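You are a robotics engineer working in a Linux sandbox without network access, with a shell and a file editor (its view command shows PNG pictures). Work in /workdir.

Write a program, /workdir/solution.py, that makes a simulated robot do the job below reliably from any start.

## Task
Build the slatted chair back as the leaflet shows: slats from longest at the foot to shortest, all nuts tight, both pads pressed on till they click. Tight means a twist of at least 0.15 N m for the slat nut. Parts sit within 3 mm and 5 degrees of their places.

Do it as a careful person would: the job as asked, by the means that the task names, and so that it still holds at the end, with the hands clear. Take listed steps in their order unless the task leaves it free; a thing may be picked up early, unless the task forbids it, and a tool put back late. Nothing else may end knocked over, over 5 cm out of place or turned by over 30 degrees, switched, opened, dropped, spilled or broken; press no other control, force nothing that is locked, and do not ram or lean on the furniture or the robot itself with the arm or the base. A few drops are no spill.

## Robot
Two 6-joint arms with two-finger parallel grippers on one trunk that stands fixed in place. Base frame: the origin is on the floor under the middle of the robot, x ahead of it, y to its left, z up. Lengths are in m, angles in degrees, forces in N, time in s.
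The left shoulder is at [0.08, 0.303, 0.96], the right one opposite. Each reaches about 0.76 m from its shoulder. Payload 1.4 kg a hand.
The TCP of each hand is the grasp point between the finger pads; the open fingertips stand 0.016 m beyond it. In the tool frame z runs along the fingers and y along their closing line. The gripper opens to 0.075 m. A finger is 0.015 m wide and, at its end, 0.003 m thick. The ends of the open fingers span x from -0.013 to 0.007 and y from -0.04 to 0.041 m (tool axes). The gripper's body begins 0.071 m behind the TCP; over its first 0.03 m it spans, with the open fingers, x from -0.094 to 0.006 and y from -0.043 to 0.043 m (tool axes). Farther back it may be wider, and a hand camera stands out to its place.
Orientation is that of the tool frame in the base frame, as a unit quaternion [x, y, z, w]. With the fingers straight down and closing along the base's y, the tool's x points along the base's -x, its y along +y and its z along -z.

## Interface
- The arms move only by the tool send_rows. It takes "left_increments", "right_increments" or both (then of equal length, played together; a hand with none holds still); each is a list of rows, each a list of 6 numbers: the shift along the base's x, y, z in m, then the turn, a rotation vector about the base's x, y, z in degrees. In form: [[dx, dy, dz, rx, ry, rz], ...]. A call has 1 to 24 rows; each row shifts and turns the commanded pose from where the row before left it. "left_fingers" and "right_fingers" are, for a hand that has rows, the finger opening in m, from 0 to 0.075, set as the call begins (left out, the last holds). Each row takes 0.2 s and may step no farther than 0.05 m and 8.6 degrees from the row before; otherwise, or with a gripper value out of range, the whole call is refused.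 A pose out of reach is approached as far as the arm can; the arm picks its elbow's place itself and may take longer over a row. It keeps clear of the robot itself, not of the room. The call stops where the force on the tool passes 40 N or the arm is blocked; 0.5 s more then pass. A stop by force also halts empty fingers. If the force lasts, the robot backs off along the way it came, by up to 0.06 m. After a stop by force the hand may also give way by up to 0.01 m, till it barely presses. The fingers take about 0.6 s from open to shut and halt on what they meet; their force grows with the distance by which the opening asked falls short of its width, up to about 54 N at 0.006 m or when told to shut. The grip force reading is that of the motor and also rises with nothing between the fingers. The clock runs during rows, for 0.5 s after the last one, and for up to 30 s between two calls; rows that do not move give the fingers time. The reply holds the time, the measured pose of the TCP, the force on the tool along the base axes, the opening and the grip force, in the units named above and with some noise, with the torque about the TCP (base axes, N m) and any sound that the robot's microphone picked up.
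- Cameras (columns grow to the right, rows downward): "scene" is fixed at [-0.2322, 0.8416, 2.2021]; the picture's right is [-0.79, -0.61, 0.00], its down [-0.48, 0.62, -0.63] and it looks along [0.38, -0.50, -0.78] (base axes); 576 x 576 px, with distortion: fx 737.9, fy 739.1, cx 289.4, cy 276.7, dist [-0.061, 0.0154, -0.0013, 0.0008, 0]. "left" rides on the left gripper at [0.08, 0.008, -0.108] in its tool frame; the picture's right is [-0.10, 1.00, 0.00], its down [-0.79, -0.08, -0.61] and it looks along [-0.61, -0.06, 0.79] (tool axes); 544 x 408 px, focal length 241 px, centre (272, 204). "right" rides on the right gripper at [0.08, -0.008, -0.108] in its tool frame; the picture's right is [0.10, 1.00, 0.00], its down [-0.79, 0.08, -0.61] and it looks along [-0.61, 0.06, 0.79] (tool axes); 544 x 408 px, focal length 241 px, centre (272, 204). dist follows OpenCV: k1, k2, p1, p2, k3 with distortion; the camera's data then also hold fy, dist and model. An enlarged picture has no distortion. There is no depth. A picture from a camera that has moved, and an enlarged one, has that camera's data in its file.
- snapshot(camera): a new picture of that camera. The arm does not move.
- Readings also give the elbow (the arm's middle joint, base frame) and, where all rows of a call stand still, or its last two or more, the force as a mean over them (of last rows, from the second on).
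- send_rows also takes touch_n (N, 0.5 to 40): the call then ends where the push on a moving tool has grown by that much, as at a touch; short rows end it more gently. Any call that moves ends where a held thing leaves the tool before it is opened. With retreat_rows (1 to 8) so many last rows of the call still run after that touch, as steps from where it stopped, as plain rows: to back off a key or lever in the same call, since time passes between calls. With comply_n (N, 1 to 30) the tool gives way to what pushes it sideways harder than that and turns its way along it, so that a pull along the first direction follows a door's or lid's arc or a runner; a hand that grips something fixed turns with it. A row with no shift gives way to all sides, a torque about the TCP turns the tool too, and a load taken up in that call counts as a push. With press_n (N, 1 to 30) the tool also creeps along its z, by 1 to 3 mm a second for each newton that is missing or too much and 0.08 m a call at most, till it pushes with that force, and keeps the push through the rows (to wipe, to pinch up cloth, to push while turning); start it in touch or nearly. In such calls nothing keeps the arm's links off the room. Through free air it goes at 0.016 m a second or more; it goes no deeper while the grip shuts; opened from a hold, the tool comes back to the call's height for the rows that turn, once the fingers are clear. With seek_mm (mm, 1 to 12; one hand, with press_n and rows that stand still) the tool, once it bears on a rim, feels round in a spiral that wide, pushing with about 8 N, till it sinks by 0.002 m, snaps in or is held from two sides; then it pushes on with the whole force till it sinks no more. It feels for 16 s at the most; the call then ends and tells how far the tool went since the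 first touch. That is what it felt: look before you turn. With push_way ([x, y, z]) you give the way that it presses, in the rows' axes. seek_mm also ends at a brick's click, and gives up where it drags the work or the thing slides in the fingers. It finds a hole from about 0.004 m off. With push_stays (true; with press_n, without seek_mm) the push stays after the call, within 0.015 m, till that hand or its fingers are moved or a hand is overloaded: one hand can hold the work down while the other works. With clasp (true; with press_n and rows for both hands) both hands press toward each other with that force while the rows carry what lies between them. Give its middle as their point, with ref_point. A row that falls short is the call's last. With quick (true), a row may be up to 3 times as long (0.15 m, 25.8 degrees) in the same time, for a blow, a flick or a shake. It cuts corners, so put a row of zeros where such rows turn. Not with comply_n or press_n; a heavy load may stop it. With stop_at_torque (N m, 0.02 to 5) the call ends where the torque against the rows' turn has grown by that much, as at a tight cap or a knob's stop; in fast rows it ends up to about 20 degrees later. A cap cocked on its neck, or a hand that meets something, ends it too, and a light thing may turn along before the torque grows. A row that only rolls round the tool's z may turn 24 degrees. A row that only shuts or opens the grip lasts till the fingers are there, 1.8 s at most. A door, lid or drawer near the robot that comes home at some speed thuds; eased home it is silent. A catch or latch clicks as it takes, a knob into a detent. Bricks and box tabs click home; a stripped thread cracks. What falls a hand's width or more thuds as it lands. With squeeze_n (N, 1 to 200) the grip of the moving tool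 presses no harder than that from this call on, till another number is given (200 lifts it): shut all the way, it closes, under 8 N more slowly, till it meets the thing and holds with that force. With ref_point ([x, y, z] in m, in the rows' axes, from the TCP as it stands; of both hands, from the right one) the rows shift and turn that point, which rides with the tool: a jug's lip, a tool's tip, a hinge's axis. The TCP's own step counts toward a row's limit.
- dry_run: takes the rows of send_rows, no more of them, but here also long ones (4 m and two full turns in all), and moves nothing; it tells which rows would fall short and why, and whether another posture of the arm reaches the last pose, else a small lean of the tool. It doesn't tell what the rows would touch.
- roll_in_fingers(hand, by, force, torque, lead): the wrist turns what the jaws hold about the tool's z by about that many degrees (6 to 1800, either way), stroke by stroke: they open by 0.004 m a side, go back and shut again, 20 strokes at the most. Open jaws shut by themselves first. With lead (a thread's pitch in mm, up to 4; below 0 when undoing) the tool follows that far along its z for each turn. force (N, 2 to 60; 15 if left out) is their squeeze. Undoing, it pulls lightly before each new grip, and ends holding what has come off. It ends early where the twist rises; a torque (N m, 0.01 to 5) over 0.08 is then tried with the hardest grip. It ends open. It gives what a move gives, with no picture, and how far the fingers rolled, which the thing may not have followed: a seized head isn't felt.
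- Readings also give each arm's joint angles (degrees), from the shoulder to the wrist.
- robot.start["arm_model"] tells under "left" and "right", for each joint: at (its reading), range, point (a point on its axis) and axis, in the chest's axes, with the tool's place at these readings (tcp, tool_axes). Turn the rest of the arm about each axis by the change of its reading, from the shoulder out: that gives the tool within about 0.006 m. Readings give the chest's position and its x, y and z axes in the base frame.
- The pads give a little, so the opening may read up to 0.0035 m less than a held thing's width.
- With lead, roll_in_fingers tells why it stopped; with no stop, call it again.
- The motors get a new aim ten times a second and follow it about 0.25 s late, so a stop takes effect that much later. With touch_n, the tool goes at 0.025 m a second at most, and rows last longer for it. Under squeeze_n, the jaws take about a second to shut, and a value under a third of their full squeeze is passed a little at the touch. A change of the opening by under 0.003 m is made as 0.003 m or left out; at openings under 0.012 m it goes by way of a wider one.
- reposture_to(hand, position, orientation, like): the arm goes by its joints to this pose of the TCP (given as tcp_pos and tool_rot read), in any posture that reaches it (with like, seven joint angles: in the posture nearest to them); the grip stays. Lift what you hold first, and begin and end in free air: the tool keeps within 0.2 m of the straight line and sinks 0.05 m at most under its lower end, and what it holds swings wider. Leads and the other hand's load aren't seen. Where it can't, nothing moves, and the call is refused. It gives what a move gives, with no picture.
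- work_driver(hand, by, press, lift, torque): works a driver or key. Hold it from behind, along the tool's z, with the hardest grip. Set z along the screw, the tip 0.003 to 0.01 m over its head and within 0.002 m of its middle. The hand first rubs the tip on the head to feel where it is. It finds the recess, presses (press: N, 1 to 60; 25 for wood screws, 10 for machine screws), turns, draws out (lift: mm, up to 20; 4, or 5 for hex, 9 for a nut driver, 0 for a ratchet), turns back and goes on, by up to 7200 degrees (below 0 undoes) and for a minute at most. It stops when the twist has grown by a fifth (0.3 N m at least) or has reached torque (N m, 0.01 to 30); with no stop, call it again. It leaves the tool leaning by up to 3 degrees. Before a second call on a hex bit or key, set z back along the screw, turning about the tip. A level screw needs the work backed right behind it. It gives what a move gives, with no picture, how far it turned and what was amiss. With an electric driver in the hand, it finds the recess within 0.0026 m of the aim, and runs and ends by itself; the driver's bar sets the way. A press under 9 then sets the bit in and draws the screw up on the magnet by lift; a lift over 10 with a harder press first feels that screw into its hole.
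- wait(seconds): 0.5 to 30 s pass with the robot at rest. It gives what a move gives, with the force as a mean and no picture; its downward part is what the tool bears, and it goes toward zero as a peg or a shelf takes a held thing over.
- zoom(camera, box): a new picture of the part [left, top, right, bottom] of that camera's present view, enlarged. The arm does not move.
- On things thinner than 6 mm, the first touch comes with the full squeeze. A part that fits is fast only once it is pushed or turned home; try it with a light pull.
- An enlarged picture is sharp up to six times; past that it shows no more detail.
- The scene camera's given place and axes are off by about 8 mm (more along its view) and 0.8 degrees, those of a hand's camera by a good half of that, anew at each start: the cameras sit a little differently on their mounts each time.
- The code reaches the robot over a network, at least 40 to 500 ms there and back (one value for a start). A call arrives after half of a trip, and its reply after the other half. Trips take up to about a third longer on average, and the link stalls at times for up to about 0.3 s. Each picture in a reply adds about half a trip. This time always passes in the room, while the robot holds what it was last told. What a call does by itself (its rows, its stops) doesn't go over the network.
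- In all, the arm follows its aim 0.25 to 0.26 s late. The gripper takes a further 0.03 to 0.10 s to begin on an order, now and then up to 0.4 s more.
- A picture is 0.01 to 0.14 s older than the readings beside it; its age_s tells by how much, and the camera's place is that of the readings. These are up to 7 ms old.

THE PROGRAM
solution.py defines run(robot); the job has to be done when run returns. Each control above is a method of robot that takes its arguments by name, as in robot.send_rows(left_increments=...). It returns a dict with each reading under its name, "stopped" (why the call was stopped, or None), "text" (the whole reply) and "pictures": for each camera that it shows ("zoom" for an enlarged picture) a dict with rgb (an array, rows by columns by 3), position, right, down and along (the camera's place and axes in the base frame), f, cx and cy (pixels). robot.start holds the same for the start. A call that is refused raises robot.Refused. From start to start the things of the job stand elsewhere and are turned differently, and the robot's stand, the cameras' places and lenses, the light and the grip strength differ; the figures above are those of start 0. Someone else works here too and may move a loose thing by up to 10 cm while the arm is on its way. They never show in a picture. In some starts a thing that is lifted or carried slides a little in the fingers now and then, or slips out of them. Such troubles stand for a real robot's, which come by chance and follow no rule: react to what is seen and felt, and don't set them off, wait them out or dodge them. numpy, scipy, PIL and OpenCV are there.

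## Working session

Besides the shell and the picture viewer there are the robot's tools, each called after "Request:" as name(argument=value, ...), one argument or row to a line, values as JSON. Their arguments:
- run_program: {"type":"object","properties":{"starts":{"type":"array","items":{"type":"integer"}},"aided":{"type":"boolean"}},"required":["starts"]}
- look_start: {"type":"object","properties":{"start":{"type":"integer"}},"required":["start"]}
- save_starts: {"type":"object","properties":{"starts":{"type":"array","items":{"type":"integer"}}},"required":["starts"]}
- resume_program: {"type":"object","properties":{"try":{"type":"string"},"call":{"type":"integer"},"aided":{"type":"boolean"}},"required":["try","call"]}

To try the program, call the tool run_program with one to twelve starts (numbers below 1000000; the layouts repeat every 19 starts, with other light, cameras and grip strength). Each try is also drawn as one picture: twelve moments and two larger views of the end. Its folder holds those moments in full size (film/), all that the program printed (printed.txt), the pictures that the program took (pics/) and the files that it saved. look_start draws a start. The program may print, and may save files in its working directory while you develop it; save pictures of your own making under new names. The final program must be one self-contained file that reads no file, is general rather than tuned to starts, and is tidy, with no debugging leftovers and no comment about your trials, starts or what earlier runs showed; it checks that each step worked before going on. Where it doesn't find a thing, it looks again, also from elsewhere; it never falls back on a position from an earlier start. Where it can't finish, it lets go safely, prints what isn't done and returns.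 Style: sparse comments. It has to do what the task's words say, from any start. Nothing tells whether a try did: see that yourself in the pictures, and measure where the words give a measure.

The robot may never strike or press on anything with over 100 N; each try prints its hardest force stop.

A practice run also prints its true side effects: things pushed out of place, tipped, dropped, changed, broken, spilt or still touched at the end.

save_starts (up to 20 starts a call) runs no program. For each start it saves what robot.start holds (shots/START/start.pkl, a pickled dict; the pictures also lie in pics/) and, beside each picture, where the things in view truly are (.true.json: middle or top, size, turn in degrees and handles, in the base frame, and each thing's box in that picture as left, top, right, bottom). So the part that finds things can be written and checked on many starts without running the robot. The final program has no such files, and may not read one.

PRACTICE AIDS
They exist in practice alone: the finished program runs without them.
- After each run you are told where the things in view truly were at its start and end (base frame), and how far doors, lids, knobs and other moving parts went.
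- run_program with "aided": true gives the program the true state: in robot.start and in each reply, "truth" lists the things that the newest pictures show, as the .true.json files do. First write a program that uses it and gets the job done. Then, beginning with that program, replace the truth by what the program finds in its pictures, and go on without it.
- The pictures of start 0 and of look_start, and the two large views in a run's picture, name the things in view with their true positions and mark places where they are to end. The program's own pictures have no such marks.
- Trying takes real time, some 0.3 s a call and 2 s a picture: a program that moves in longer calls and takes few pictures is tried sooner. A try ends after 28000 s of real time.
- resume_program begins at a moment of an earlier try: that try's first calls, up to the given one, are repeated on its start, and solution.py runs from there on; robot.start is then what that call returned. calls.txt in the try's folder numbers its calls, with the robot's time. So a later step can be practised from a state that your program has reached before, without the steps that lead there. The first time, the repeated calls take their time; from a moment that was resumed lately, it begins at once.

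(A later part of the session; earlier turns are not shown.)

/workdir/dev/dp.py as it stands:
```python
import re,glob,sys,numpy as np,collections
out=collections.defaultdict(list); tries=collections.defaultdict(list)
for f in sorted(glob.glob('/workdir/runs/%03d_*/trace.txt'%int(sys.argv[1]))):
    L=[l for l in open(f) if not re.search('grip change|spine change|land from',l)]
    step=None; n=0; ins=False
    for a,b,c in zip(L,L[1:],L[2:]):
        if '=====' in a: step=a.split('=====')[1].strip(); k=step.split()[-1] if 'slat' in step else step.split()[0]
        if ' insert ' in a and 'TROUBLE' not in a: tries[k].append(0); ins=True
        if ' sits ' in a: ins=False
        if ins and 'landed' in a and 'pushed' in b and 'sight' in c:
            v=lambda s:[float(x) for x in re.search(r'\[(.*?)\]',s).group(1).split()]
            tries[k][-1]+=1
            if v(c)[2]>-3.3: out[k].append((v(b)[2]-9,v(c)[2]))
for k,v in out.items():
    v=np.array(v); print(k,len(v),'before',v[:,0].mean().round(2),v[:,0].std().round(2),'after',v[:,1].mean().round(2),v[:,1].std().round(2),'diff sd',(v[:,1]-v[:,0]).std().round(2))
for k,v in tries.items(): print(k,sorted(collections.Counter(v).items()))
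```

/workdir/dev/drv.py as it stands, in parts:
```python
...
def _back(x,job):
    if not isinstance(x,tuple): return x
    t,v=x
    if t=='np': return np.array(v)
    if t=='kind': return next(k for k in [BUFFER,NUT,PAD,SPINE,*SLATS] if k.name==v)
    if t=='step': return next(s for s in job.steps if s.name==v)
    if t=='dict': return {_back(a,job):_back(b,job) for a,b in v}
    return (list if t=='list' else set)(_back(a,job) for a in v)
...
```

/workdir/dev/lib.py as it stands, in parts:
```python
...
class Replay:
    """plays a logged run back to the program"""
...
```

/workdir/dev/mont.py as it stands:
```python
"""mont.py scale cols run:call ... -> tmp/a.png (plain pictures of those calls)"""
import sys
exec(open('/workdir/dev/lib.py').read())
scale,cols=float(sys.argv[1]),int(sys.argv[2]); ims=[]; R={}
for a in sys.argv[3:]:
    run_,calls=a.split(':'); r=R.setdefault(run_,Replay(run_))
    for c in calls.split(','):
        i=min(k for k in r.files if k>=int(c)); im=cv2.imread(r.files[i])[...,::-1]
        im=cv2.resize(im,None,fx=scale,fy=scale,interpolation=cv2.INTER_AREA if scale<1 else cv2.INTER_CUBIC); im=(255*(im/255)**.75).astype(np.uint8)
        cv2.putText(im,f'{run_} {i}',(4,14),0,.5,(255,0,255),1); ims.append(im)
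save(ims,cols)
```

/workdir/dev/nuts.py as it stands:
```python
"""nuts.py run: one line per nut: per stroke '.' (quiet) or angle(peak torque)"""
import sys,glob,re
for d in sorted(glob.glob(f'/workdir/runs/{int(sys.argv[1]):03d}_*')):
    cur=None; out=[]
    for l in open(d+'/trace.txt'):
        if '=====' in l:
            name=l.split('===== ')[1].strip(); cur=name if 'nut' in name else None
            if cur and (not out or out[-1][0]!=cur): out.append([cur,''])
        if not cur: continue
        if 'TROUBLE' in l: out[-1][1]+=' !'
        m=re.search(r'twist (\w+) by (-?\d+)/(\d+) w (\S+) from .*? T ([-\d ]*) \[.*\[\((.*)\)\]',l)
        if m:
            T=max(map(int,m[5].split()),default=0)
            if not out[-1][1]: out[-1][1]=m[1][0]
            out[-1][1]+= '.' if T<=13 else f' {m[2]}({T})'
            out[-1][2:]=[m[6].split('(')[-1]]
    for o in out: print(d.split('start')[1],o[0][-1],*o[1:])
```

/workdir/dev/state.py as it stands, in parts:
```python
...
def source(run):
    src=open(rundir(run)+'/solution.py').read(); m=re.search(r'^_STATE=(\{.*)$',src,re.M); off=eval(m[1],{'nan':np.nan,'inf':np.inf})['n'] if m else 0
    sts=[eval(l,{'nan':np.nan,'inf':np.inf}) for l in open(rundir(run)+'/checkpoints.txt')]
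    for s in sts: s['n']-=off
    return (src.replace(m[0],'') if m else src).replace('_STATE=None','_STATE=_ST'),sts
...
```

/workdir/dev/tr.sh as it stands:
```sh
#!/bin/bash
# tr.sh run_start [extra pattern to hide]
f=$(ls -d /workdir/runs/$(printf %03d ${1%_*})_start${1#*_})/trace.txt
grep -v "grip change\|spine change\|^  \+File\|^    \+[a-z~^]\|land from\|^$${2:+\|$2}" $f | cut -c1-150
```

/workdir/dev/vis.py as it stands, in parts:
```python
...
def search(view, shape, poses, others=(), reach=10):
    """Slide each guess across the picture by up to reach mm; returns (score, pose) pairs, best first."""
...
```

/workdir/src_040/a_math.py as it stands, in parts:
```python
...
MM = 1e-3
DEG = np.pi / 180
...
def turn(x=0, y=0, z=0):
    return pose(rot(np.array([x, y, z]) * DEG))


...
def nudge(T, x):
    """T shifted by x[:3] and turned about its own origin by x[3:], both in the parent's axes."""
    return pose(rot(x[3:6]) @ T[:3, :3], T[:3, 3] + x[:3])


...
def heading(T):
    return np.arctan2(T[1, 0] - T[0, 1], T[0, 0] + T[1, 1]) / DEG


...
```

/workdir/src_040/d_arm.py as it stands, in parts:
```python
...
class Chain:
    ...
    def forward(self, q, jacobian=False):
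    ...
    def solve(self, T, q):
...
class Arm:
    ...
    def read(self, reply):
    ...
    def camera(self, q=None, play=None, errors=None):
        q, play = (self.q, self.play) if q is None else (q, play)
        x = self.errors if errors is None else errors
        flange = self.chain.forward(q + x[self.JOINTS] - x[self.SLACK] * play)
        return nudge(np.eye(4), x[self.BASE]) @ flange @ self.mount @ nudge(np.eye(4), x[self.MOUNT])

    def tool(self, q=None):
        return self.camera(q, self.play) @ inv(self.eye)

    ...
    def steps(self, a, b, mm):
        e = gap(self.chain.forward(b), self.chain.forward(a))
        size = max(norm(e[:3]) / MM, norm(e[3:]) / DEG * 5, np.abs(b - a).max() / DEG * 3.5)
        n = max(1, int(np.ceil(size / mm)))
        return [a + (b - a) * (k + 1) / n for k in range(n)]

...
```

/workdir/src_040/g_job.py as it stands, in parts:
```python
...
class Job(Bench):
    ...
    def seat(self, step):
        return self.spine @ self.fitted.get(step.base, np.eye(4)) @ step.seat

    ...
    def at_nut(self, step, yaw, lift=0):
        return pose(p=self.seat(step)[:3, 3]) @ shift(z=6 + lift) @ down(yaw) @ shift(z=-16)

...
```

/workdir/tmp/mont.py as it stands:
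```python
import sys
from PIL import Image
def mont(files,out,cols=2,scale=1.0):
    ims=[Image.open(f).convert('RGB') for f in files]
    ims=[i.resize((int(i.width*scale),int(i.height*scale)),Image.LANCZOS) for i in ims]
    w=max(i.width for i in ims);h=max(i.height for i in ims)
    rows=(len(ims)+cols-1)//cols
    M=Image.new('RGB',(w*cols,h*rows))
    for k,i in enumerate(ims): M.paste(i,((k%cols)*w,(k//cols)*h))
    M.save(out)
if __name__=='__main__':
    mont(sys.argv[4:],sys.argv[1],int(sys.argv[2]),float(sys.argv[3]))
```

```bash
cd /workdir && dev/tr.sh 40_53 | awk '$1>=237 && $1<=300' | head -34; echo; dev/tr.sh 40_53 "pushed" | awk '$1>=425 && $1<=600' | head -64
```

```text
 237  451.4 recognise buffer 0.81 n 402 [ 331.16 -148.37  761.53] yaw -89.6 slope 0.1 moved [-0.73  0.09  2.    0.06 -0.29  0.53]
 237  451.4 sits True [ 0.42  0.19  0.3   0.06 -0.29  0.53]
 237  451.4 ===== extra long slat
 240  460.8 look left [386.77 334.72] from [ 308.52  312.39 1013.59] yaw 90.3 slope 0.5
 241  460.8 recognise extra long slat 0.72 n 971 [384.74 243.9  766.49] yaw 0.8 slope 0.8 moved [-0.27 -2.47  1.81  0.34  0.67 -2.23]
 241  460.8 plan [384.74 243.9  766.49] yaw 0.8 slope 0.8 cost 0.4 ('left', 'tool yaw 1 tilt 0 lean 0')
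 244  468.7 recognise extra long slat 0.68 n 634 [388.19 243.2  765.6 ] yaw 0.8 slope 0.9 moved [ 3.45 -0.69 -0.89  0.5  -0.31  0.01]
 244  468.7 plan [388.19 243.2  765.6 ] yaw 0.8 slope 0.9 cost 0.3 ('left', 'tool yaw 1 tilt 0 lean 1')
 246  474.0 pushed: miss [ 0.48  0.86  0.57 -0.08  0.07  0.19] force [-0.03  0.19  0.74]
 247  475.9 grasp left miss [ 0.57  0.84  0.55 -0.04  0.03  0.17] width 39.199999999999996
 250  478.4 insert left
 253  482.9 sight: part at [-2.92 -3.31 57.13 -0.1   0.41]
 256  490.2 pushed: miss [-7.16  0.38 10.02  0.61  1.71 -0.68] force [-1.22 -0.63  8.8 ]
 258  490.2 sight: part at [-8.66  1.35 15.03  0.54  1.8 ]
 269  506.8 landed    [-8.07  1.48 15.66  0.93  2.25 -0.61] pulses 10 [-0.77  0.87 11.23]
 270  510.2 pushed: miss [-6.76  1.11 23.37  0.85  2.06 -0.55] force [-0.53 -0.05 17.56]
 272  510.2 sight: part at [-7.43  1.65 15.1   1.1   2.08]
 272  510.2 TROUBLE in insert : the extra long slat does not go on
 272  510.2 recover
 274  514.4 ===== extra long slat
 276  514.4 insert left
 279  517.6 sight: part at [ 1.06 -0.7  55.04  0.35  0.1 ]
 282  524.2 pushed: miss [ 1.27 -0.94  0.18  0.02 -0.09 -0.12] force [ 0.08  0.06 -0.35]
 284  524.2 sight: part at [ 1.44 -0.89  5.06  0.05 -0.75]
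 290  533.8 landed    [-0.34  0.9  -4.22  0.62  0.09  0.01] pulses 5 [-0.59  0.99 -0.83]
 291  535.9 pushed: miss [ 0.39 -0.94  2.23  0.28 -0.07 -0.06] force [-0.38  0.15  2.45]
 293  535.9 sight: part at [ 0.23 -0.41 -6.26  0.34 -0.01]
 294  538.8 pushed: miss [ 0.36 -0.4   3.72  0.08  0.11 -0.11] force [ 0.42 -0.14  4.33]
 299  545.1 recognise extra long slat 0.67 n 572 [334.92  90.6  772.8 ] yaw -0.4 slope 0.3 moved [ 0.06 -0.37  0.88 -0.08 -0.29 -0.22]
 299  545.1 sits True [ 0.45 -0.4   0.36 -0.08 -0.29 -0.22]
 299  545.1 ===== long slat

 425  760.2 recognise nut 0.82 n 314 [ 456.11 -361.66  760.28] yaw 45.6 slope 0.2 moved [-1.73 -0.83  0.91  0.12 -0.13 -0.47]
 425  760.2 plan [ 456.11 -361.66  760.28] yaw 45.6 slope 0.2 cost 0.2 ('right', 'tool yaw 1 tilt 8 lean 0')
 427  765.7 pushed: miss [ 3.29 -0.71  3.2  -0.12 -0.63  0.1 ] force [ 0.21 -0.51  0.94]
 429  768.8 landed    [ 1.62  0.12  3.07  0.17 -0.22  0.14] pulses 1 [-0.84 -0.03  0.73]
 432  773.5 grasp right miss [ 0.06  0.39 -0.25  0.26  0.23  0.15] width 24.799999999999997
 435  775.9 insert right
 438  782.1 sight: part at [ 0.34  0.59 45.04 -0.25  0.26]
 441  789.6 pushed: miss [ 1.19  2.6   3.88  0.7  -0.68  0.26] force [-0.36  0.    0.99]
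 443  789.6 sight: part at [1.14 2.74 8.16 0.42 1.9 ]
 446  795.9 landed    [ 0.75  1.66  3.13  0.41 -0.27  0.15] pulses 2 [-0.41 -0.56  0.5 ]
 447  798.3 pushed: miss [ 1.16  1.83  8.57  0.61 -0.47  0.12] force [0.9  0.69 5.66]
 449  798.3 sight: part at [ 1.77  1.56 -0.14  0.77  0.88]
 451  803.4 pushed: miss [ 0.6   0.75 -0.35  0.2  -0.16  0.25] force [ 1.57  1.99 -0.11]
 453  803.4 sight: part at [ 0.47  0.54  2.79 -0.52  1.5 ]
 456  809.0 landed    [0.88 1.13 1.17 0.6  0.34 0.56] pulses 2 [-0.59 -1.17  0.75]
 457  811.0 pushed: miss [-0.    1.14  7.41  0.42  0.33  0.05] force [0.6 0.7 6. ]
 459  811.0 sight: part at [ 0.7   0.91 -0.73  0.25 -0.89]
 461  816.0 pushed: miss [ 0.87 -0.23 -0.59  0.02  0.02  0.06] force [ 1.32  1.88 -0.48]
 463  816.0 sight: part at [ 1.1  -0.59  2.3  -0.47  0.09]
 467  823.1 landed    [ 0.43  1.14  1.7  -0.04  0.13 -0.19] pulses 3 [-1.58 -1.77  0.43]
 468  825.3 pushed: miss [ 2.01  2.37  7.7   0.24 -0.21 -0.21] force [1.01 1.85 6.18]
 470  825.3 sight: part at [ 1.93  3.18 -0.35 -0.75  1.18]
 472  830.3 pushed: miss [ 1.98  1.27  0.41  0.49 -0.2   0.13] force [ 1.88  2.51 -0.1 ]
 474  830.3 sight: part at [ 1.95  1.11  3.38 -0.28 -0.88]
 476  834.7 landed    [ 1.14  0.92  2.8   0.15  0.14 -0.25] pulses 1 [-0.68 -0.83  0.57]
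 477  837.1 pushed: miss [ 3.04  2.89  7.94  0.67 -0.5  -0.21] force [0.37 0.63 5.12]
 479  837.1 sight: part at [ 3.45  3.14 -0.21 -0.75 -0.75]
 481  842.2 pushed: miss [1.1  1.61 1.54 0.07 0.   0.  ] force [ 1.62  2.09 -0.13]
 483  842.2 sight: part at [1.33 0.96 4.81 0.02 0.32]
 488  850.5 landed    [ 0.94  1.01  1.57 -0.25  0.15  0.23] pulses 4 [-0.86 -1.07  0.51]
 489  852.9 pushed: miss [ 2.05  2.03  8.37  0.43 -0.31  0.08] force [1.48 2.57 3.26]
 491  852.9 sight: part at [ 1.16  3.13 -0.36 -0.81  2.25]
 493  857.9 pushed: miss [ 2.29  0.63  0.64  0.31 -0.17  0.06] force [ 1.78  2.42 -0.07]
 495  857.9 sight: part at [ 2.58  0.2   4.23 -0.48 -0.41]
 499  864.9 landed    [ 1.06  1.52  4.14  0.44  0.45 -0.2 ] pulses 3 [-0.59 -0.87  0.65]
 500  867.5 pushed: miss [ 1.28  0.93  7.76  0.36  0.03 -0.25] force [1.67 2.34 6.67]
 502  867.5 sight: part at [ 1.52  1.5  -0.26  0.07 -1.1 ]
 504  872.6 pushed: miss [ 2.29  0.43  1.21  0.07 -0.24 -0.2 ] force [ 2.1   2.54 -0.27]
 506  872.6 sight: part at [ 2.43 -0.08  4.19 -0.46 -0.54]
 509  878.1 landed    [ 0.08  0.11  0.86 -0.04  0.64  0.06] pulses 2 [-1.48 -1.51  0.57]
 510  880.4 pushed: miss [ 1.73  1.75  7.43  0.39  0.04 -0.07] force [1.32 1.58 6.19]
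 512  880.4 sight: part at [ 1.66  2.47 -0.42 -0.33  0.43]
 514  885.4 pushed: miss [ 1.12  0.72  2.06  0.2   0.02 -0.24] force [ 2.02  2.55 -0.19]
 516  885.4 sight: part at [ 1.36 -0.31  5.4  -0.33 -0.18]
 523  896.0 landed    [ 0.58  1.01  2.78 -0.31 -0.02 -0.67] pulses 6 [-1.16 -1.39  0.36]
 524  898.4 pushed: miss [ 1.02  1.49  7.78  0.1  -0.05 -0.12] force [1.67 1.9  6.82]
 526  898.4 sight: part at [ 1.38  2.19 -0.39 -0.67  0.97]
 528  903.6 pushed: miss [ 0.86  0.14  4.27  0.08 -0.14  0.09] force [-0.93 -1.37  0.53]
 530  903.6 sight: part at [ 0.47  0.28  8.27 -0.13  0.39]
 535  912.1 landed    [ 0.45  0.31  2.82 -0.1   0.33  0.18] pulses 4 [-1.16 -1.43  0.42]
 536  914.5 pushed: miss [ 1.41  1.94  8.39  0.37 -0.    0.1 ] force [1.07 1.34 5.6 ]
 538  914.5 sight: part at [ 1.3   2.22 -0.15  0.48 -0.59]
 540  919.6 pushed: miss [ 1.72  1.68  5.79  0.42 -0.22 -0.06] force [-0.33 -0.5   0.78]
 542  919.6 sight: part at [1.87 1.3  9.78 0.27 0.99]
 549  930.7 landed    [ 0.26  0.56  1.   -0.02  0.62  0.12] pulses 6 [-1.55 -2.09 -0.13]
 550  933.1 pushed: miss [1.25 1.73 9.36 0.45 0.07 0.1 ] force [1.5  2.57 6.6 ]
 552  933.1 sight: part at [ 1.06  2.52 -0.36 -0.53 -0.55]
 552  933.1 TROUBLE in insert : the nut does not go on
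 552  933.1 recover
 554  937.1 ===== nut 1
 556  937.1 insert right
 559  940.4 sight: part at [ 0.14 -1.92 38.06 -0.13  0.39]
 562  947.7 pushed: miss [-0.13 -0.43  3.46  0.09  0.05 -0.01] force [-1.92 -2.81  0.03]
 564  947.7 sight: part at [ 0.59 -0.55  8.82 -0.23  0.66]
```

```bash
cd /workdir && python3 dev/dp.py 40; cat > dev/lz.py <<'E'
import re,glob,sys,numpy as np,collections
out=collections.defaultdict(list)
v=lambda s,i=0:[float(x) for x in re.findall(r'\[(.*?)\]',s)[i].split()]
for f in sorted(glob.glob('/workdir/runs/%03d_*/trace.txt'%int(sys.argv[1]))):
    L=[l for l in open(f) if not re.search('grip change|spine change|land from',l)]
    ins=False
    for a,b,c in zip(L,L[1:],L[2:]):
        if '=====' in a: step=a.split('=====')[1].strip(); k=step.split()[-1] if 'slat' in step else step.split()[0]
        if ' insert ' in a and 'TROUBLE' not in a: ins=True; k2=k if not(k=='slat' and len(v(b) if 'sight' in b else [])==0) else k
        if ' sits ' in a: ins=False
        if ins and 'landed' in a and 'pushed' in b and 'sight' in c:
            n=int(a.split()[0]); out[f].append((k,v(a),v(a,1),v(c)[2]<-3.3,int(re.search(r'pulses (\d+)',a)[1])))
rows=[r for x in out.values() for r in x]
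for lo,hi in((-99,-3),(-3,-1.5),(-1.5,0),(0,.8),(.8,2),(2,99)):
    for free in(1,0):
        s=[r[3] for r in rows if lo<=r[1][2]<hi and (r[2][2]<1.6)==free]
        print(lo,hi,'free' if free else 'touch',len(s),'ok',sum(s))
print(collections.Counter(r[4] for r in rows))
E
python3 dev/lz.py 40; dev/tr.sh 40_47 "pushed" | awk '$1>=455 && $1<=530' | head -24
```

```text
buffer 37 before -1.31 0.53 after -1.12 0.51 diff sd 0.3
slat 34 before 0.01 2.67 after 0.35 2.67 diff sd 0.61
pad 1 before -0.91 0.0 after 1.1 0.0 diff sd 0.0
nut 1 before -0.14 0.0 after -0.32 0.0 diff sd 0.0
buffer [(1, 37), (2, 5), (3, 5), (4, 1), (9, 1), (10, 1)]
slat [(1, 64), (2, 7), (4, 1), (5, 1), (9, 1), (10, 1)]
pad [(0, 1), (1, 17), (2, 1)]
nut [(1, 1), (2, 1)]
-99 -3 free 10 ok 10
-99 -3 touch 0 ok 0
-3 -1.5 free 34 ok 34
-3 -1.5 touch 2 ok 2
-1.5 0 free 71 ok 59
-1.5 0 touch 30 ok 10
0 0.8 free 14 ok 11
0 0.8 touch 4 ok 2
0.8 2 free 19 ok 8
0.8 2 touch 4 ok 0
2 99 free 22 ok 4
2 99 touch 3 ok 0
Counter({3: 43, 4: 41, 2: 40, 5: 26, 1: 17, 6: 12, 7: 12, 10: 9, 8: 8, 9: 5})
 455  771.7 landed    [ 0.24  0.98  2.53 -0.79 -0.46 -0.34] pulses 2 [-0.63 -0.22  0.77]
 459  777.2 grasp right miss [-1.55  1.39 -0.53 -0.79  0.03 -0.27] width 25.2
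 462  779.4 insert right
 465  784.9 sight: part at [-0.19 -0.36 47.29  0.09  0.66]
 468  791.4 pushed: miss [-1.47  3.23  6.01  0.51 -0.29  0.28] force [-0.36 -0.17  0.92]
 470  791.4 sight: part at [-1.73  5.    9.74 -0.15  2.51]
 480  804.3 landed    [-0.02  1.29  3.77  0.84  0.22  0.31] pulses 9 [-0.85 -1.29  0.37]
 481  806.6 pushed: miss [ 2.26  3.45  9.6   1.18 -0.68 -0.07] force [-0.08 -0.33  0.75]
 483  806.6 sight: part at [4.01 1.8  1.13 1.12 0.68]
 485  811.1 pushed: miss [-3.76  0.57  0.62 -0.07  0.13  0.21] force [-0.42 -0.66  0.34]
 487  811.1 sight: part at [-3.34  1.46  4.33 -0.71  1.09]
 493  819.2 landed    [ 0.14  0.91  2.66  0.02 -0.2   0.33] pulses 5 [-1.72 -3.3   0.29]
 494  821.4 pushed: miss [-0.57  1.16  8.45  0.32 -0.18  0.07] force [-0.62 -2.43  2.33]
 496  821.4 sight: part at [-0.07  1.21 -0.81 -0.51  0.62]
 498  826.0 pushed: miss [ 0.07  2.13  3.29  0.18 -0.23  0.1 ] force [ 1.84  3.32 -0.03]
 500  826.0 sight: part at [-0.02  2.01  6.44 -0.5   1.77]
 508  836.6 landed    [0.17 0.84 3.19 0.84 0.75 0.52] pulses 7 [-1.39 -2.79  0.21]
 509  838.9 pushed: miss [ 0.59  1.55  7.53  0.42 -0.36 -0.06] force [-2.06 -3.77  2.79]
 511  838.9 sight: part at [ 0.88  1.86 -0.31  0.19 -0.92]
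 513  843.4 pushed: miss [-2.93  2.45  0.28 -0.16 -0.02  0.03] force [ 1.91  3.68 -0.3 ]
 515  843.4 sight: part at [-4.15  2.46  3.14 -1.33  1.76]
 526  857.0 landed    [-0.03  0.72 -0.84  0.59 -0.07  0.87] pulses 10 [-1.78 -4.04  0.29]
 527  859.1 pushed: miss [ 0.31  3.04  9.4   1.   -0.37  0.17] force [-1.85 -3.15  0.21]
 529  859.1 sight: part at [0.93 3.01 1.32 0.16 1.62]
```

```bash
cd /workdir && dev/tr.sh 40_55 | awk '$1>=1245 && $1<=1300 || $1>=1770 && $1<=1900' | cut -c1-190 | head -50; python3 dev/nuts.py 40 | cut -c1-200 | head -30
```

```text
1245 1905.2 landed    [-0.29 -0.57 -0.89  0.43 -0.06 -0.18] pulses 4 [-0.38 -0.54  1.66]
1246 1907.3 pushed: miss [ 0.75 -0.25  1.28  0.16 -0.14 -0.35] force [-1.56 -1.23  1.51]
1248 1907.3 sight: part at [ 0.08  0.21 -6.93 -0.97 -1.32]
1253 1914.4 recognise nut 0.80 n 308 [ 332.57 -108.52  790.49] yaw -45.9 slope 0.2 moved [ 0.73 -0.08  0.82  0.32  0.22 45.27]
1253 1914.4 sits True [ 0.81 -0.07  6.71  0.32  0.22 45.27]
1258 1926.5 pushed: miss [-4.97 -3.06 16.93 -1.13  0.61  0.15] force [-5.35 -0.55 16.82]
1268 1939.1 landed    [ 5.57  3.62 17.04 -0.41 -2.14 -0.14] pulses 9 [-3.49  0.08 13.32]
1269 1941.1 TROUBLE in tighten : the fingers did not close on the nut
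1269 1941.1 recover
1272 1945.7 ===== nut 3
1276 1952.8 recognise nut 0.79 n 304 [ 332.52 -108.7   790.46] yaw -93.1 slope 0.2 moved [ 0.64 -0.7   0.15  0.44 -0.2  -1.75]
1276 1952.8 sits True [ 0.49 -0.68  6.37  0.44 -0.2  -1.75]
1281 1964.7 pushed: miss [-1.42 -1.98 -2.01 -0.27  0.05  0.24] force [0.19 0.01 1.1 ]
1284 1968.3 landed    [-0.06 -0.43 -1.07 -0.02 -0.41  0.27] pulses 2 [ 1.43  1.25 -0.66]
1808 2568.2 twist right by 166/168 w 23.5 from [ 1.3 -0.2  0.1] T 9 11 6 7 10 7 11 10 8 10 11 12 12 15 12 9 9 12 17 8 7 11 13 12 17 27 20 14 14 14 12 
1810 2572.7 TROUBLE in see_spine : the spine is not where it was
1810 2572.7 recover
1816 2587.3 look right [330.91 -38.48] from [ 233.88 -124.76  919.5 ] yaw -1.1 slope 21.9
1816 2587.3 ===== nut 4
1819 2590.7 recognise nut 0.76 n 306 [ 326.25 -190.67  786.52] yaw -86.8 slope 0.1 moved [-0.88 -0.04 -1.99  0.08 -0.37  5.14]
1819 2590.7 sits True [-1.45 -0.03  4.71  0.08 -0.37  5.14]
1824 2602.4 pushed: miss [-5.84 -2.93 13.77 -1.26  0.95  0.12] force [-6.42 -0.19 21.15]
1831 2611.7 landed    [ 8.43  5.15 13.87 -1.8  -2.93 -0.59] pulses 6 [-3.29  1.47 15.61]
1832 2613.7 TROUBLE in tighten : the fingers did not close on the nut
1832 2613.7 recover
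1835 2618.3 ===== nut 4
1839 2625.1 recognise nut 0.78 n 304 [ 326.6  -190.62  787.47] yaw -52.3 slope 0.2 moved [-0.95 -0.28 -2.62  0.66 -0.77 39.44]
1839 2625.1 sits True [-1.76 -0.27  4.39  0.66 -0.77 39.44]
1844 2637.1 pushed: miss [-5.76 -3.96 13.14 -1.49  1.07 -0.02] force [-4.73 -0.21 19.19]
1850 2645.6 landed    [ 6.63  2.92 13.05 -1.02 -2.02 -0.6 ] pulses 5 [-3.12  0.81 14.55]
1851 2647.6 TROUBLE in tighten : the fingers did not close on the nut
1851 2647.6 recover
1854 2653.0 ===== nut 4
1858 2659.8 recognise nut 0.76 n 314 [ 327.2  -190.49  787.02] yaw -60.0 slope 0.2 moved [-0.65 -0.19 -2.9   0.37 -0.88 31.66]
1858 2659.8 sits True [-1.73 -0.18  4.42  0.37 -0.88 31.66]
1863 2671.7 pushed: miss [-1.99 -0.58 -2.18 -0.73  0.25  0.04] force [-0.17  0.55  1.01]
1864 2673.4 landed    [-1.35 -0.32 -1.62 -0.75  0.06  0.1 ] pulses 0 [ 0.32 -0.01 -0.8 ]
1887 2694.7 twist right by 222/224 w 23.5 from [-1.2 -0.1 -1.6] T 2 4 8 1 6 4 1 7 1 2 6 3 4 2 2 8 3 5 3 4 1 5 [-1.  1.  8.] [(0.764, -91.0), (0.785, 2
1890 2702.3 pushed: miss [-3.61 -2.81 -1.03 -0.99  0.25  0.16] force [-0.34 -0.4   2.09]
1893 2705.9 landed    [-0.26 -0.73 -0.31 -0.55 -0.61  0.23] pulses 2 [ 1.14  0.48 -0.72]
38 1 
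38 2 
38 3 
38 4 r. 92(33) ! 2(42) 2(40) 0.783, -91.0
41 1 
41 2 
41 3 
41 4 
44 1 
44 2 
44 3 
44 4 
47 1 l......... 161(40) 1(55) 0.783, -2.0
47 2 
47 3 
47 4 
48 1 
48 2 
48 3 
48 4 
50 1 
50 2 
50 3 
50 4 
52 1 
52 2 
52 3 
52 4 
53 1 l 162(31).... 214(14)... 212(14) 101(33) 9(57) 0.783, -46.0
53 2 
```

```bash
cd /workdir && for s in 38 52; do echo "--- $s"; dev/tr.sh 40_$s | grep -B5 -A3 TROUBLE | head -40; done
```

```text
--- 38
1366 1879.8 twist right by 230/232 w 23.4 from [-0.3  1.9 -0.6] T 3 -1 7 9 16 6 11 9 9 11 7 4 5 13 5 8 11 15 20 18 9 10 7 9 9 11 8 11 10 12 9 14 8 11 
1370 1889.4 pushed: miss [ 0.02  0.57 -0.31 -0.04  0.05 -0.49] force [ 0.06 -0.15  1.  ]
1393 1909.7 twist right by 229/232 w 23.5 from [ 0.8  0.5 -0.4] T 4 5 -1 7 5 4 3 6 0 4 8 0 3 1 5 4 3 1 3 4 4 4 [0. 0. 7.] [(0.764, -91.0), (0.785, 101
1397 1919.6 pushed: miss [ 0.47  1.2  -0.64 -0.02  0.07  0.09] force [0.15 0.44 0.98]
1411 1932.2 twist right by 230/232 w 24.0 from [ 0.3  1.2 -0.7] T 7 4 2 3 2 4 2 4 5 3 3 3 3 [0. 1. 8.] [(0.764, -91.0), (0.784, -129.0)]
1414 1939.5 TROUBLE in see_spine : the spine is not where it was
1414 1939.5 recover
1420 1954.1 look right [ 331.42 -108.66] from [ 252.57 -153.92  915.99] yaw -1.7 slope 21.4
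1420 1954.1 ===== nut 4
--
1423 1957.2 sits True [-1.84 -0.32  4.45  0.36 -0.09  5.12]
1428 1968.5 pushed: miss [ 0.06  0.01 -0.74 -0.15 -0.04 -0.14] force [-0.07  0.37  0.78]
1451 1989.1 twist right by 229/232 w 24.4 from [-0.8 -0.7 -1. ] T 4 5 5 3 0 3 9 5 6 5 6 9 4 5 5 4 4 4 3 6 2 3 [-2.  1.  7.] [(0.764, -91.0), (0.784, 4
1455 1999.2 pushed: miss [-0.55  0.54 -0.7  -0.1   0.07  0.05] force [ 0.11 -0.39  1.16]
1462 2005.4 twist right by 92/96 w 24.8 from [ 0.7  1.4 -0.6] T 6 1 5 5 13 33 [-2.  1.  0.] [(0.764, -91.0), (0.783, -88.0)]
1464 2009.5 TROUBLE in see_spine : the spine is not where it was
1464 2009.5 recover
1470 2024.8 look right [ 331.08 -108.05] from [ 251.48 -154.33  916.24] yaw -1.3 slope 21.6
1470 2024.8 ===== nut 4
--- 52
  95  226.9 pushed: miss [ 0.19 -1.23  0.98 -0.43  0.1  -0.14] force [1.72 2.82 0.01]
  97  226.9 sight: part at [ 0.75  0.01  4.3   2.53 -0.6 ]
 108  241.6 landed    [-1.78 -3.01 -1.19  1.89 -0.1  -0.65] pulses 10 [-1.77 -3.33  2.15]
 109  246.1 pushed: miss [-0.03 -0.63  7.42  0.39 -0.32 -0.19] force [-2.72 -4.73  1.69]
 111  246.1 sight: part at [ 1.24 -1.06 -0.43  0.52 -0.37]
 111  246.1 TROUBLE in go : the right hand does not reach
 111  246.1 recover
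 113  249.3 ===== buffer 1
 115  249.3 relay right [111.5   0.   16. ] yaw -90.0 slope 0.0
--
1659 2412.6 landed    [-0.32 -0.8  -0.14  0.59 -0.77 -0.11] pulses 2 [1.69 1.33 3.4 ]
1660 2414.3 grasp right miss [-1.26 -0.94 -0.42  0.6  -0.53 -0.07] width 50.7
1663 2417.0 insert right
1667 2424.7 sight: part at [-0.5   4.84 46.12 -1.53 -0.52]
1670 2431.3 pushed: miss [-3.81 -4.39 -3.27 -0.91  0.37  0.13] force [-0.42 -0.29  0.32]
1672 2431.3 TROUBLE in see_spine : the spine is not where it was
1672 2431.3 recover
1678 2451.6 look left [330.75  99.59] from [252.71 150.05 912.02] yaw 1.6 slope 20.9
1678 2451.6 ===== pad 2
```

```bash
cd /workdir/dev && cat >> looks.py <<'E'
def track(run,a,b,hand):
    src,sts=source(run); r=Replay(run); st=[s for s in sts if s['n']<=a][-1]
    i=max(i for i in range(st['n']+1) if 'left_joint angles' in r.L[i][2]); r.start={**r.L[i][2],**st['model']}; job=Job(r)
    for k,v in st['job'].items(): setattr(job,k,_back(v,job))
    for x,d in zip(job.arms,st['arms']):
        for k,v in d.items(): setattr(x,k,_back(v,job))
    arm=job.arms[hand=='right']
    for i in range(st['n']+1,b+1):
        name,k,rep=r.L[i]
        if 'left_joint angles' in rep:
            for x in job.arms: x.read(rep)
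            rows=k.get(hand+'_increments')
            if rows is not None:
                T=arm.chain.forward(arm.aim)
                for row in rows: T=nudge(T,np.array(row)*np.repeat([1,DEG],3))
                arm.aim=arm.chain.solve(T,arm.aim)
        if i>=a: yield i,name,k,job,arm
E
python3 - <<'E'
from looks import *
for a,b,s in((1254,1259,'nut 3'),(1820,1825,'nut 4'),(1840,1845,'nut 4'),(1886,1891,'nut 4')):
    for i,name,k,job,arm in track('40_55',a,b,'right'):
        step=next(x for x in job.steps if x.name==s)
        if name=='send_rows': print(i,len(k.get('right_increments',[])),(arm.tool()-job.at_nut(step,0))[:3,3]/MM,'q',(arm.q/DEG).round(1),'aim-q',(arm.aim-arm.q)/DEG,arm.force.round())
    print('  lag',arm.lag/DEG,'bias',arm.bias/DEG)
E
```

```text
1254 14 [-23.22  -1.65  38.22] q [ 42.1  25.3 107.8  46.1  90.2 -42.5] aim-q [-0.   -1.04  0.33 -0.16 -0.52 -2.53] [2. 1. 0.]
1255 14 [-2.68 -1.56 36.93] q [  42.3   20.   116.    43.3   90.3 -107.2] aim-q [-0.93 -0.81 -0.37  0.09 -0.8  -0.99] [ 1.  2. -0.]
1257 5 [-6.32 -5.57 16.66] q [  42.    22.1  118.4   39.5   90.2 -107.7] aim-q [-0.85  1.82  0.19 -1.97 -0.78 -0.97] [-3.  0.  9.]
1258 8 [-6.37 -5.52 15.72] q [  42.    22.3  118.5   39.4   90.2 -107.7] aim-q [-1.09  3.66  1.13 -4.79 -0.82 -1.02] [-5. -1. 17.]
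1259 2 [-6.14 -5.54 17.34] q [  42.1   21.9  118.6   39.4   90.4 -107.6] aim-q [-0.48  0.48 -0.55  0.26  0.02 -0.33] [-0.  1.  4.]
  lag [0.24 0.96 0.64 0.34 0.6  0.5 ] bias [-0.32  0.15 -0.45  0.24  0.22 -0.16]
1820 14 [-24.66   0.35  36.98] q [ 30.6  16.9 120.9  41.9  90.3 -46.9] aim-q [ 0.01 -1.38  0.24 -0.09 -0.6  -2.32] [ 2.  0. -0.]
1821 14 [-0.57  0.1  37.89] q [  30.6   12.4  126.6   40.1   90.3 -106. ] aim-q [-0.76 -1.08 -0.04  0.33 -0.82 -1.15] [ 1.  1. -0.]
1823 5 [-8.06 -4.43 14.29] q [  30.6   15.2  129.6   35.6   90.3 -106.2] aim-q [-0.67  1.37 -0.01 -1.59 -0.84 -0.96] [-2.  1.  8.]
1824 7 [-8.12 -3.87 13.32] q [  30.8   15.4  129.6   35.4   90.5 -105.9] aim-q [-0.77  3.53  1.01 -4.79 -1.01 -1.3 ] [-6. -0. 21.]
1825 2 [-8.29 -2.84 14.99] q [  31.3   15.2  129.6   35.5   91.1 -105.5] aim-q [-0.61  0.44 -0.46  0.1  -0.27 -0.53] [-0. -1.  4.]
  lag [0.26 0.94 0.62 0.36 0.62 0.56] bias [ 0.01  0.19 -0.36  0.11  0.32  0.02]
1840 15 [-24.66  -3.06  38.04] q [ 30.8  15.5 122.1  41.9  90.5 -53. ] aim-q [-0.03 -0.59 -0.46 -0.03 -0.77 -2.47] [1. 1. 0.]
1841 14 [-2.16 -1.32 36.25] q [  30.4   12.2  126.9   40.1   90.4 -106.1] aim-q [-0.77 -0.76 -0.57  0.47 -0.94 -0.96] [ 2.  1. -0.]
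1843 5 [-8.59 -5.14 13.02] q [  30.6   15.4  129.3   36.1   90.4 -106.2] aim-q [-0.79  1.16  0.18 -1.72 -0.98 -1.08] [-2.  0.  9.]
1844 7 [-8.56 -4.71 12.04] q [  30.8   15.5  129.5   35.7   90.7 -105.8] aim-q [-0.85  3.3   1.12 -4.72 -1.2  -1.41] [-5. -0. 19.]
1845 2 [-8.92 -3.82 13.47] q [  31.1   15.2  129.5   35.8   90.9 -105.4] aim-q [-0.5   0.46 -0.5   0.28  0.08 -0.64] [1. 0. 4.]
  lag [0.3  0.98 0.62 0.36 0.63 0.58] bias [-0.13  0.18 -0.45  0.25  0.29 -0.2 ]
1886 1 [-0.97 -1.43 -3.01] q [ 12.6  20.2 128.   30.3  88.9  85. ] aim-q [-0.38  0.98  0.17  0.27  2.04  3.69] [0. 0. 8.]
1887 1 [-0.89 -0.95 -3.17] q [ 13.   18.6 130.5  29.4  88.8  97.9] aim-q [0.18 0.98 0.07 0.38 2.23 3.01] [-1.  1.  8.]
1888 22 [-1.81 -4.93 10.97] q [  30.1   15.8  129.5   34.    90.7 -106.4] aim-q [ -0.82  -0.67  -0.33   0.07  -0.27 358.75] [ 1.  1. -1.]
1890 7 [-4.33 -3.91 -3.22] q [  30.5   18.1  130.5   31.    90.6 -106.5] aim-q [ -0.27   1.2   -0.39  -0.2   -1.03 358.86] [-0. -0.  2.]
1891 2 [-1.62 -2.53 -2.81] q [  30.4   18.1  130.6   30.3   90.6 -106.5] aim-q [ -0.3    0.16  -0.45   1.05   0.19 359.57] [2. 1. 1.]
  lag [0.32 0.98 0.65 0.37 0.64 0.58] bias [-0.2   0.17 -0.45  0.33  0.27 -0.26]
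```

```bash
cd /workdir/dev && python3 - <<'E'
from looks import *
for i,name,k,job,arm in track('40_53',250,257,'left'):
    step=job.steps[4]
    if name=='send_rows': print(i,len(k.get('left_increments',[])),(arm.tool()@arm.grip-job.seat(step))[:3,3]/MM-[0,0,step.travel],'q',(arm.q/DEG).round(1),'aim-q',(arm.aim-arm.q)/DEG,arm.force.round())
print('  lag',arm.lag/DEG,'bias',arm.bias/DEG)
E
cd ..; grep -h "spine change" runs/040_start38/trace.txt | awk '$1>1300 && $1<1480' | cut -c1-120;  timeout 550 python3 dev/mont.py 1 3 40_38:1414,1464,1395 40_55:1810 40_52:1671,1672
```

```text
251 13 [-1.33 -2.09 57.49] q [34.1 31.5 96.  52.6 89.1 34.2] aim-q [ 0.06  0.46 -0.68  0.68 -0.1   0.59] [-2.  1. -1.]
254 5 [-6.03  1.61 15.34] q [33.9 36.  99.6 46.  89.5 34. ] aim-q [-0.36  0.39  0.34 -1.37  0.71 -0.55] [-1. -1.  1.]
255 5 [-5.89  1.47 15.07] q [33.9 36.  99.6 45.9 89.5 33.9] aim-q [-0.76  0.83  0.83 -2.73  0.5  -0.63] [-1. -1.  5.]
256 9 [-5.97  1.75 14.41] q [33.7 36.1 99.7 45.8 89.  33.5] aim-q [-0.6   2.12  1.3  -4.08  1.   -0.26] [-1. -1.  9.]
  lag [0.17 1.15 0.67 0.64 0.68 0.64] bias [ 0.11  0.17 -0.32  0.04  0.05  0.15]
1319 1836.9 spine change [-0.01  0.67 -0.04  0.27 -0.02 -0.03] score 0.62 n 744
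1369 1887.1 spine change [ 1.55 -0.24 -0.87 -0.3  -0.42 -0.99] score 0.74 n 51
1396 1917.2 spine change [ 0.74 -0.28  0.2  -0.   -0.01 -0.15] score 0.74 n 54
1420 1954.1 spine change [-1.11  3.36 -0.67 -0.43 -0.21  1.42] score 0.81 n 163
1423 1957.2 spine change [-1.98 -1.    0.23 -0.2   0.4  -0.35] score 0.79 n 94
1426 1964.4 spine change [ 1.11 -2.1   1.42  0.36  0.53  0.97] score 0.57 n 1205
1454 1996.6 spine change [ 1.63  0.33 -2.    0.19 -0.71 -1.92] score 0.72 n 47
1470 2024.8 spine change [-0.57  2.25  0.14 -0.4  -0.2   1.37] score 0.83 n 164
1473 2028.0 spine change [-1.06 -0.37 -0.77 -0.11  0.18 -0.31] score 0.76 n 105
1475 2034.2 spine change [ 0.28 -2.08  0.39  0.54 -0.1  -0.07] score 0.72 n 93
```

View /workdir/tmp/a.png

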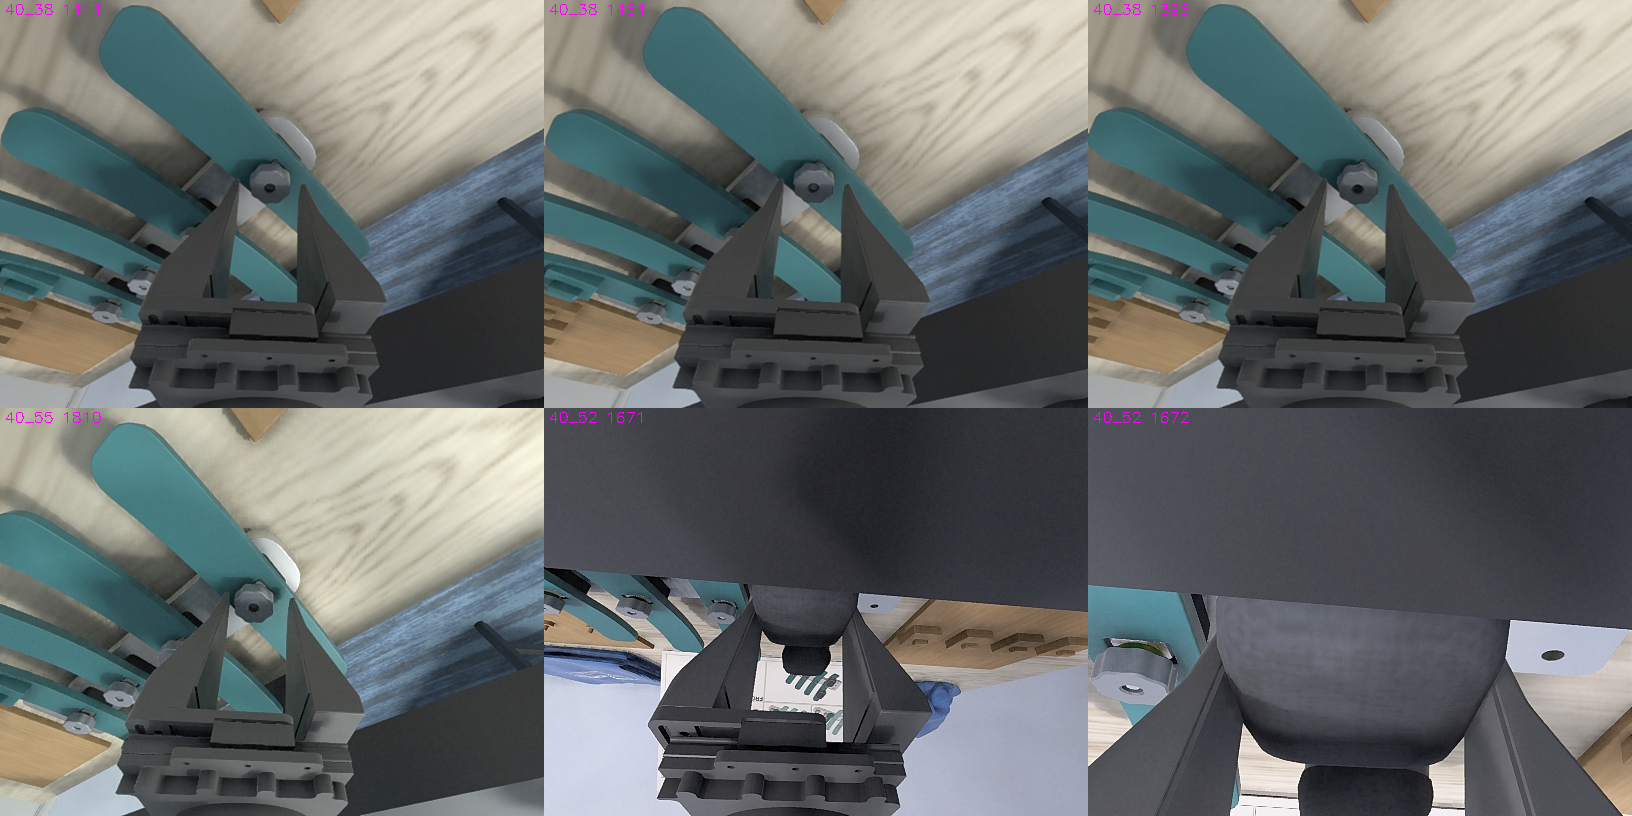

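```bash
cd /workdir/dev && python3 - <<'E'
from looks import *
for i,name,k,job,arm in track('40_52',1660,1676,'right'):
    if name=='send_rows': print(i,'tool',arm.tool()[:3,3]/MM,'yaw %.0f'%heading(arm.tool()@turn(y=180)),'cam',arm.camera()[:3,3]/MM,'q',(arm.q/DEG).round(),'left',job.left.tool()[:3,3]/MM)
E
cd ..; python3 dev/mont.py 1 3 40_52:1666,1671,1678,1684 ; dev/tr.sh 40_52 | awk '$1>=1640 && $1<=1700' | cut -c1-150 | head -40
```

```text
1660 tool [ 574.13 -139.9   775.51] yaw -49 cam [489.4  -45.53 831.02] q [ 20.  70.  43.  55. 114.  67.] left [219.11 580.41 876.85]
1661 tool [ 564.18 -143.39  863.1 ] yaw -49 cam [479.96 -48.88 919.14] q [ 20.  65.  34.  70. 114.  67.] left [219.09 580.45 876.89]
1664 tool [ 563.55 -143.53  870.7 ] yaw -49 cam [479.23 -49.05 926.64] q [ 20.  65.  32.  72. 113.  67.] left [219.12 580.49 876.88]
1665 tool [252.32 194.29 869.48] yaw -1 cam [127.94 193.55 930.28] q [ 71.  61.  37.  71. 111.  70.] left [219.26 580.72 876.84]
1668 tool [248.22 185.83 835.92] yaw -1 cam [123.62 186.87 896.24] q [ 71.  58.  50.  62. 112.  71.] left [219.19 580.82 876.84]
1669 tool [250.24 189.57 833.19] yaw -1 cam [124.82 189.71 891.8 ] q [ 71.  58.  51.  60. 113.  71.] left [219.19 580.82 876.84]
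1670 tool [248.63 184.99 824.06] yaw -1 cam [123.53 186.07 883.34] q [ 71.  58.  53.  59. 113.  71.] left [219.23 580.87 876.84]
1673 tool [249.1  184.53 823.43] yaw -1 cam [124.01 185.82 882.73] q [ 71.  58.  53.  59. 113.  71.] left [219.27 580.93 876.58]
1674 tool [250.02 187.05 862.53] yaw -1 cam [124.71 187.79 921.36] q [ 71.  57.  46.  66. 113.  71.] left [219.31 580.99 876.59]
1675 tool [ 234.04 -165.9   873.88] yaw -24 cam [ 139.76 -109.31  957.99] q [ 36.   1. 129.  50. 104.  60.] left [219.31 581.07 876.59]
1676 tool [ 219.89 -585.26  879.29] yaw -51 cam [ 163.81 -515.82  985.11] q [-57.  28.  95.  55.  91.  -7.] left [219.33 581.1  876.55]
1641 2380.2 pushed: miss [-0.61 -1.46  5.85 -0.2  -0.1  -0.2 ] force [-0.27 -0.6   3.97]
1645 2384.7    ! ['heard: snap']
1645 2386.3 pressed left [-0.81  0.03 20.57] clicks 1 deep 47
1647 2389.3 ===== pad 2
1650 2397.0 look right [ 419.92 -225.39] from [ 264.03 -247.13 1025.6 ] yaw -0.1 slope 22.2
1651 2397.0 recognise pad 0.86 n 188 [ 575.6  -140.1   756.42] yaw 130.7 slope 0.8 moved [-6.4  -4.1   2.55 -0.08 -0.79 10.73]
1651 2397.0 plan [ 575.6  -140.1   756.42] yaw 130.7 slope 0.8 cost 5.1 ('right', 'tool yaw -49 tilt 27 lean 1')
1654 2403.6 recognise pad 0.85 n 192 [ 577.03 -140.84  756.63] yaw 130.8 slope 1.2 moved [ 1.43 -0.74  0.2  -0.84 -0.01  0.11]
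1654 2403.6 plan [ 577.03 -140.84  756.63] yaw 130.8 slope 1.2 cost 4.9 ('right', 'tool yaw -49 tilt 27 lean 0')
1656 2408.7 pushed: miss [-4.03 -3.93 -0.37 -0.19  0.79 -0.29] force [-1.76 -1.38  1.22]
1659 2412.6 landed    [-0.32 -0.8  -0.14  0.59 -0.77 -0.11] pulses 2 [1.69 1.33 3.4 ]
1660 2414.3 grasp right miss [-1.26 -0.94 -0.42  0.6  -0.53 -0.07] width 50.7
1663 2417.0 insert right
1667 2424.7 sight: part at [-0.5   4.84 46.12 -1.53 -0.52]
1670 2431.3 pushed: miss [-3.81 -4.39 -3.27 -0.91  0.37  0.13] force [-0.42 -0.29  0.32]
1672 2431.3 TROUBLE in see_spine : the spine is not where it was
1672 2431.3 recover
1678 2451.6 look left [330.75  99.59] from [252.71 150.05 912.02] yaw 1.6 slope 20.9
1678 2451.6 ===== pad 2
1680 2451.6 insert right
1685 2464.5 sight: part at [ 3.26 -4.82 45.27 -5.45  0.9 ]
1688 2471.1 pushed: miss [-2.78 -4.11 -1.87 -0.93  0.03  0.24] force [-1.71 -4.01 -0.48]
1690 2471.1 sight: part at [-2.86 -4.25  2.21  0.92 -2.  ]
1696 2479.4 landed    [ 0.34 -2.21 -6.38  1.05 -1.04  0.54] pulses 5 [ 1.05  2.87 -0.11]
1697 2482.8 pushed: miss [-0.81 -2.14  0.76 -0.1  -0.43  0.23] force [-1.54 -4.51  0.  ]
1699 2482.8 sight: part at [-1.38 -0.04 -7.5  -1.42  2.18]
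```

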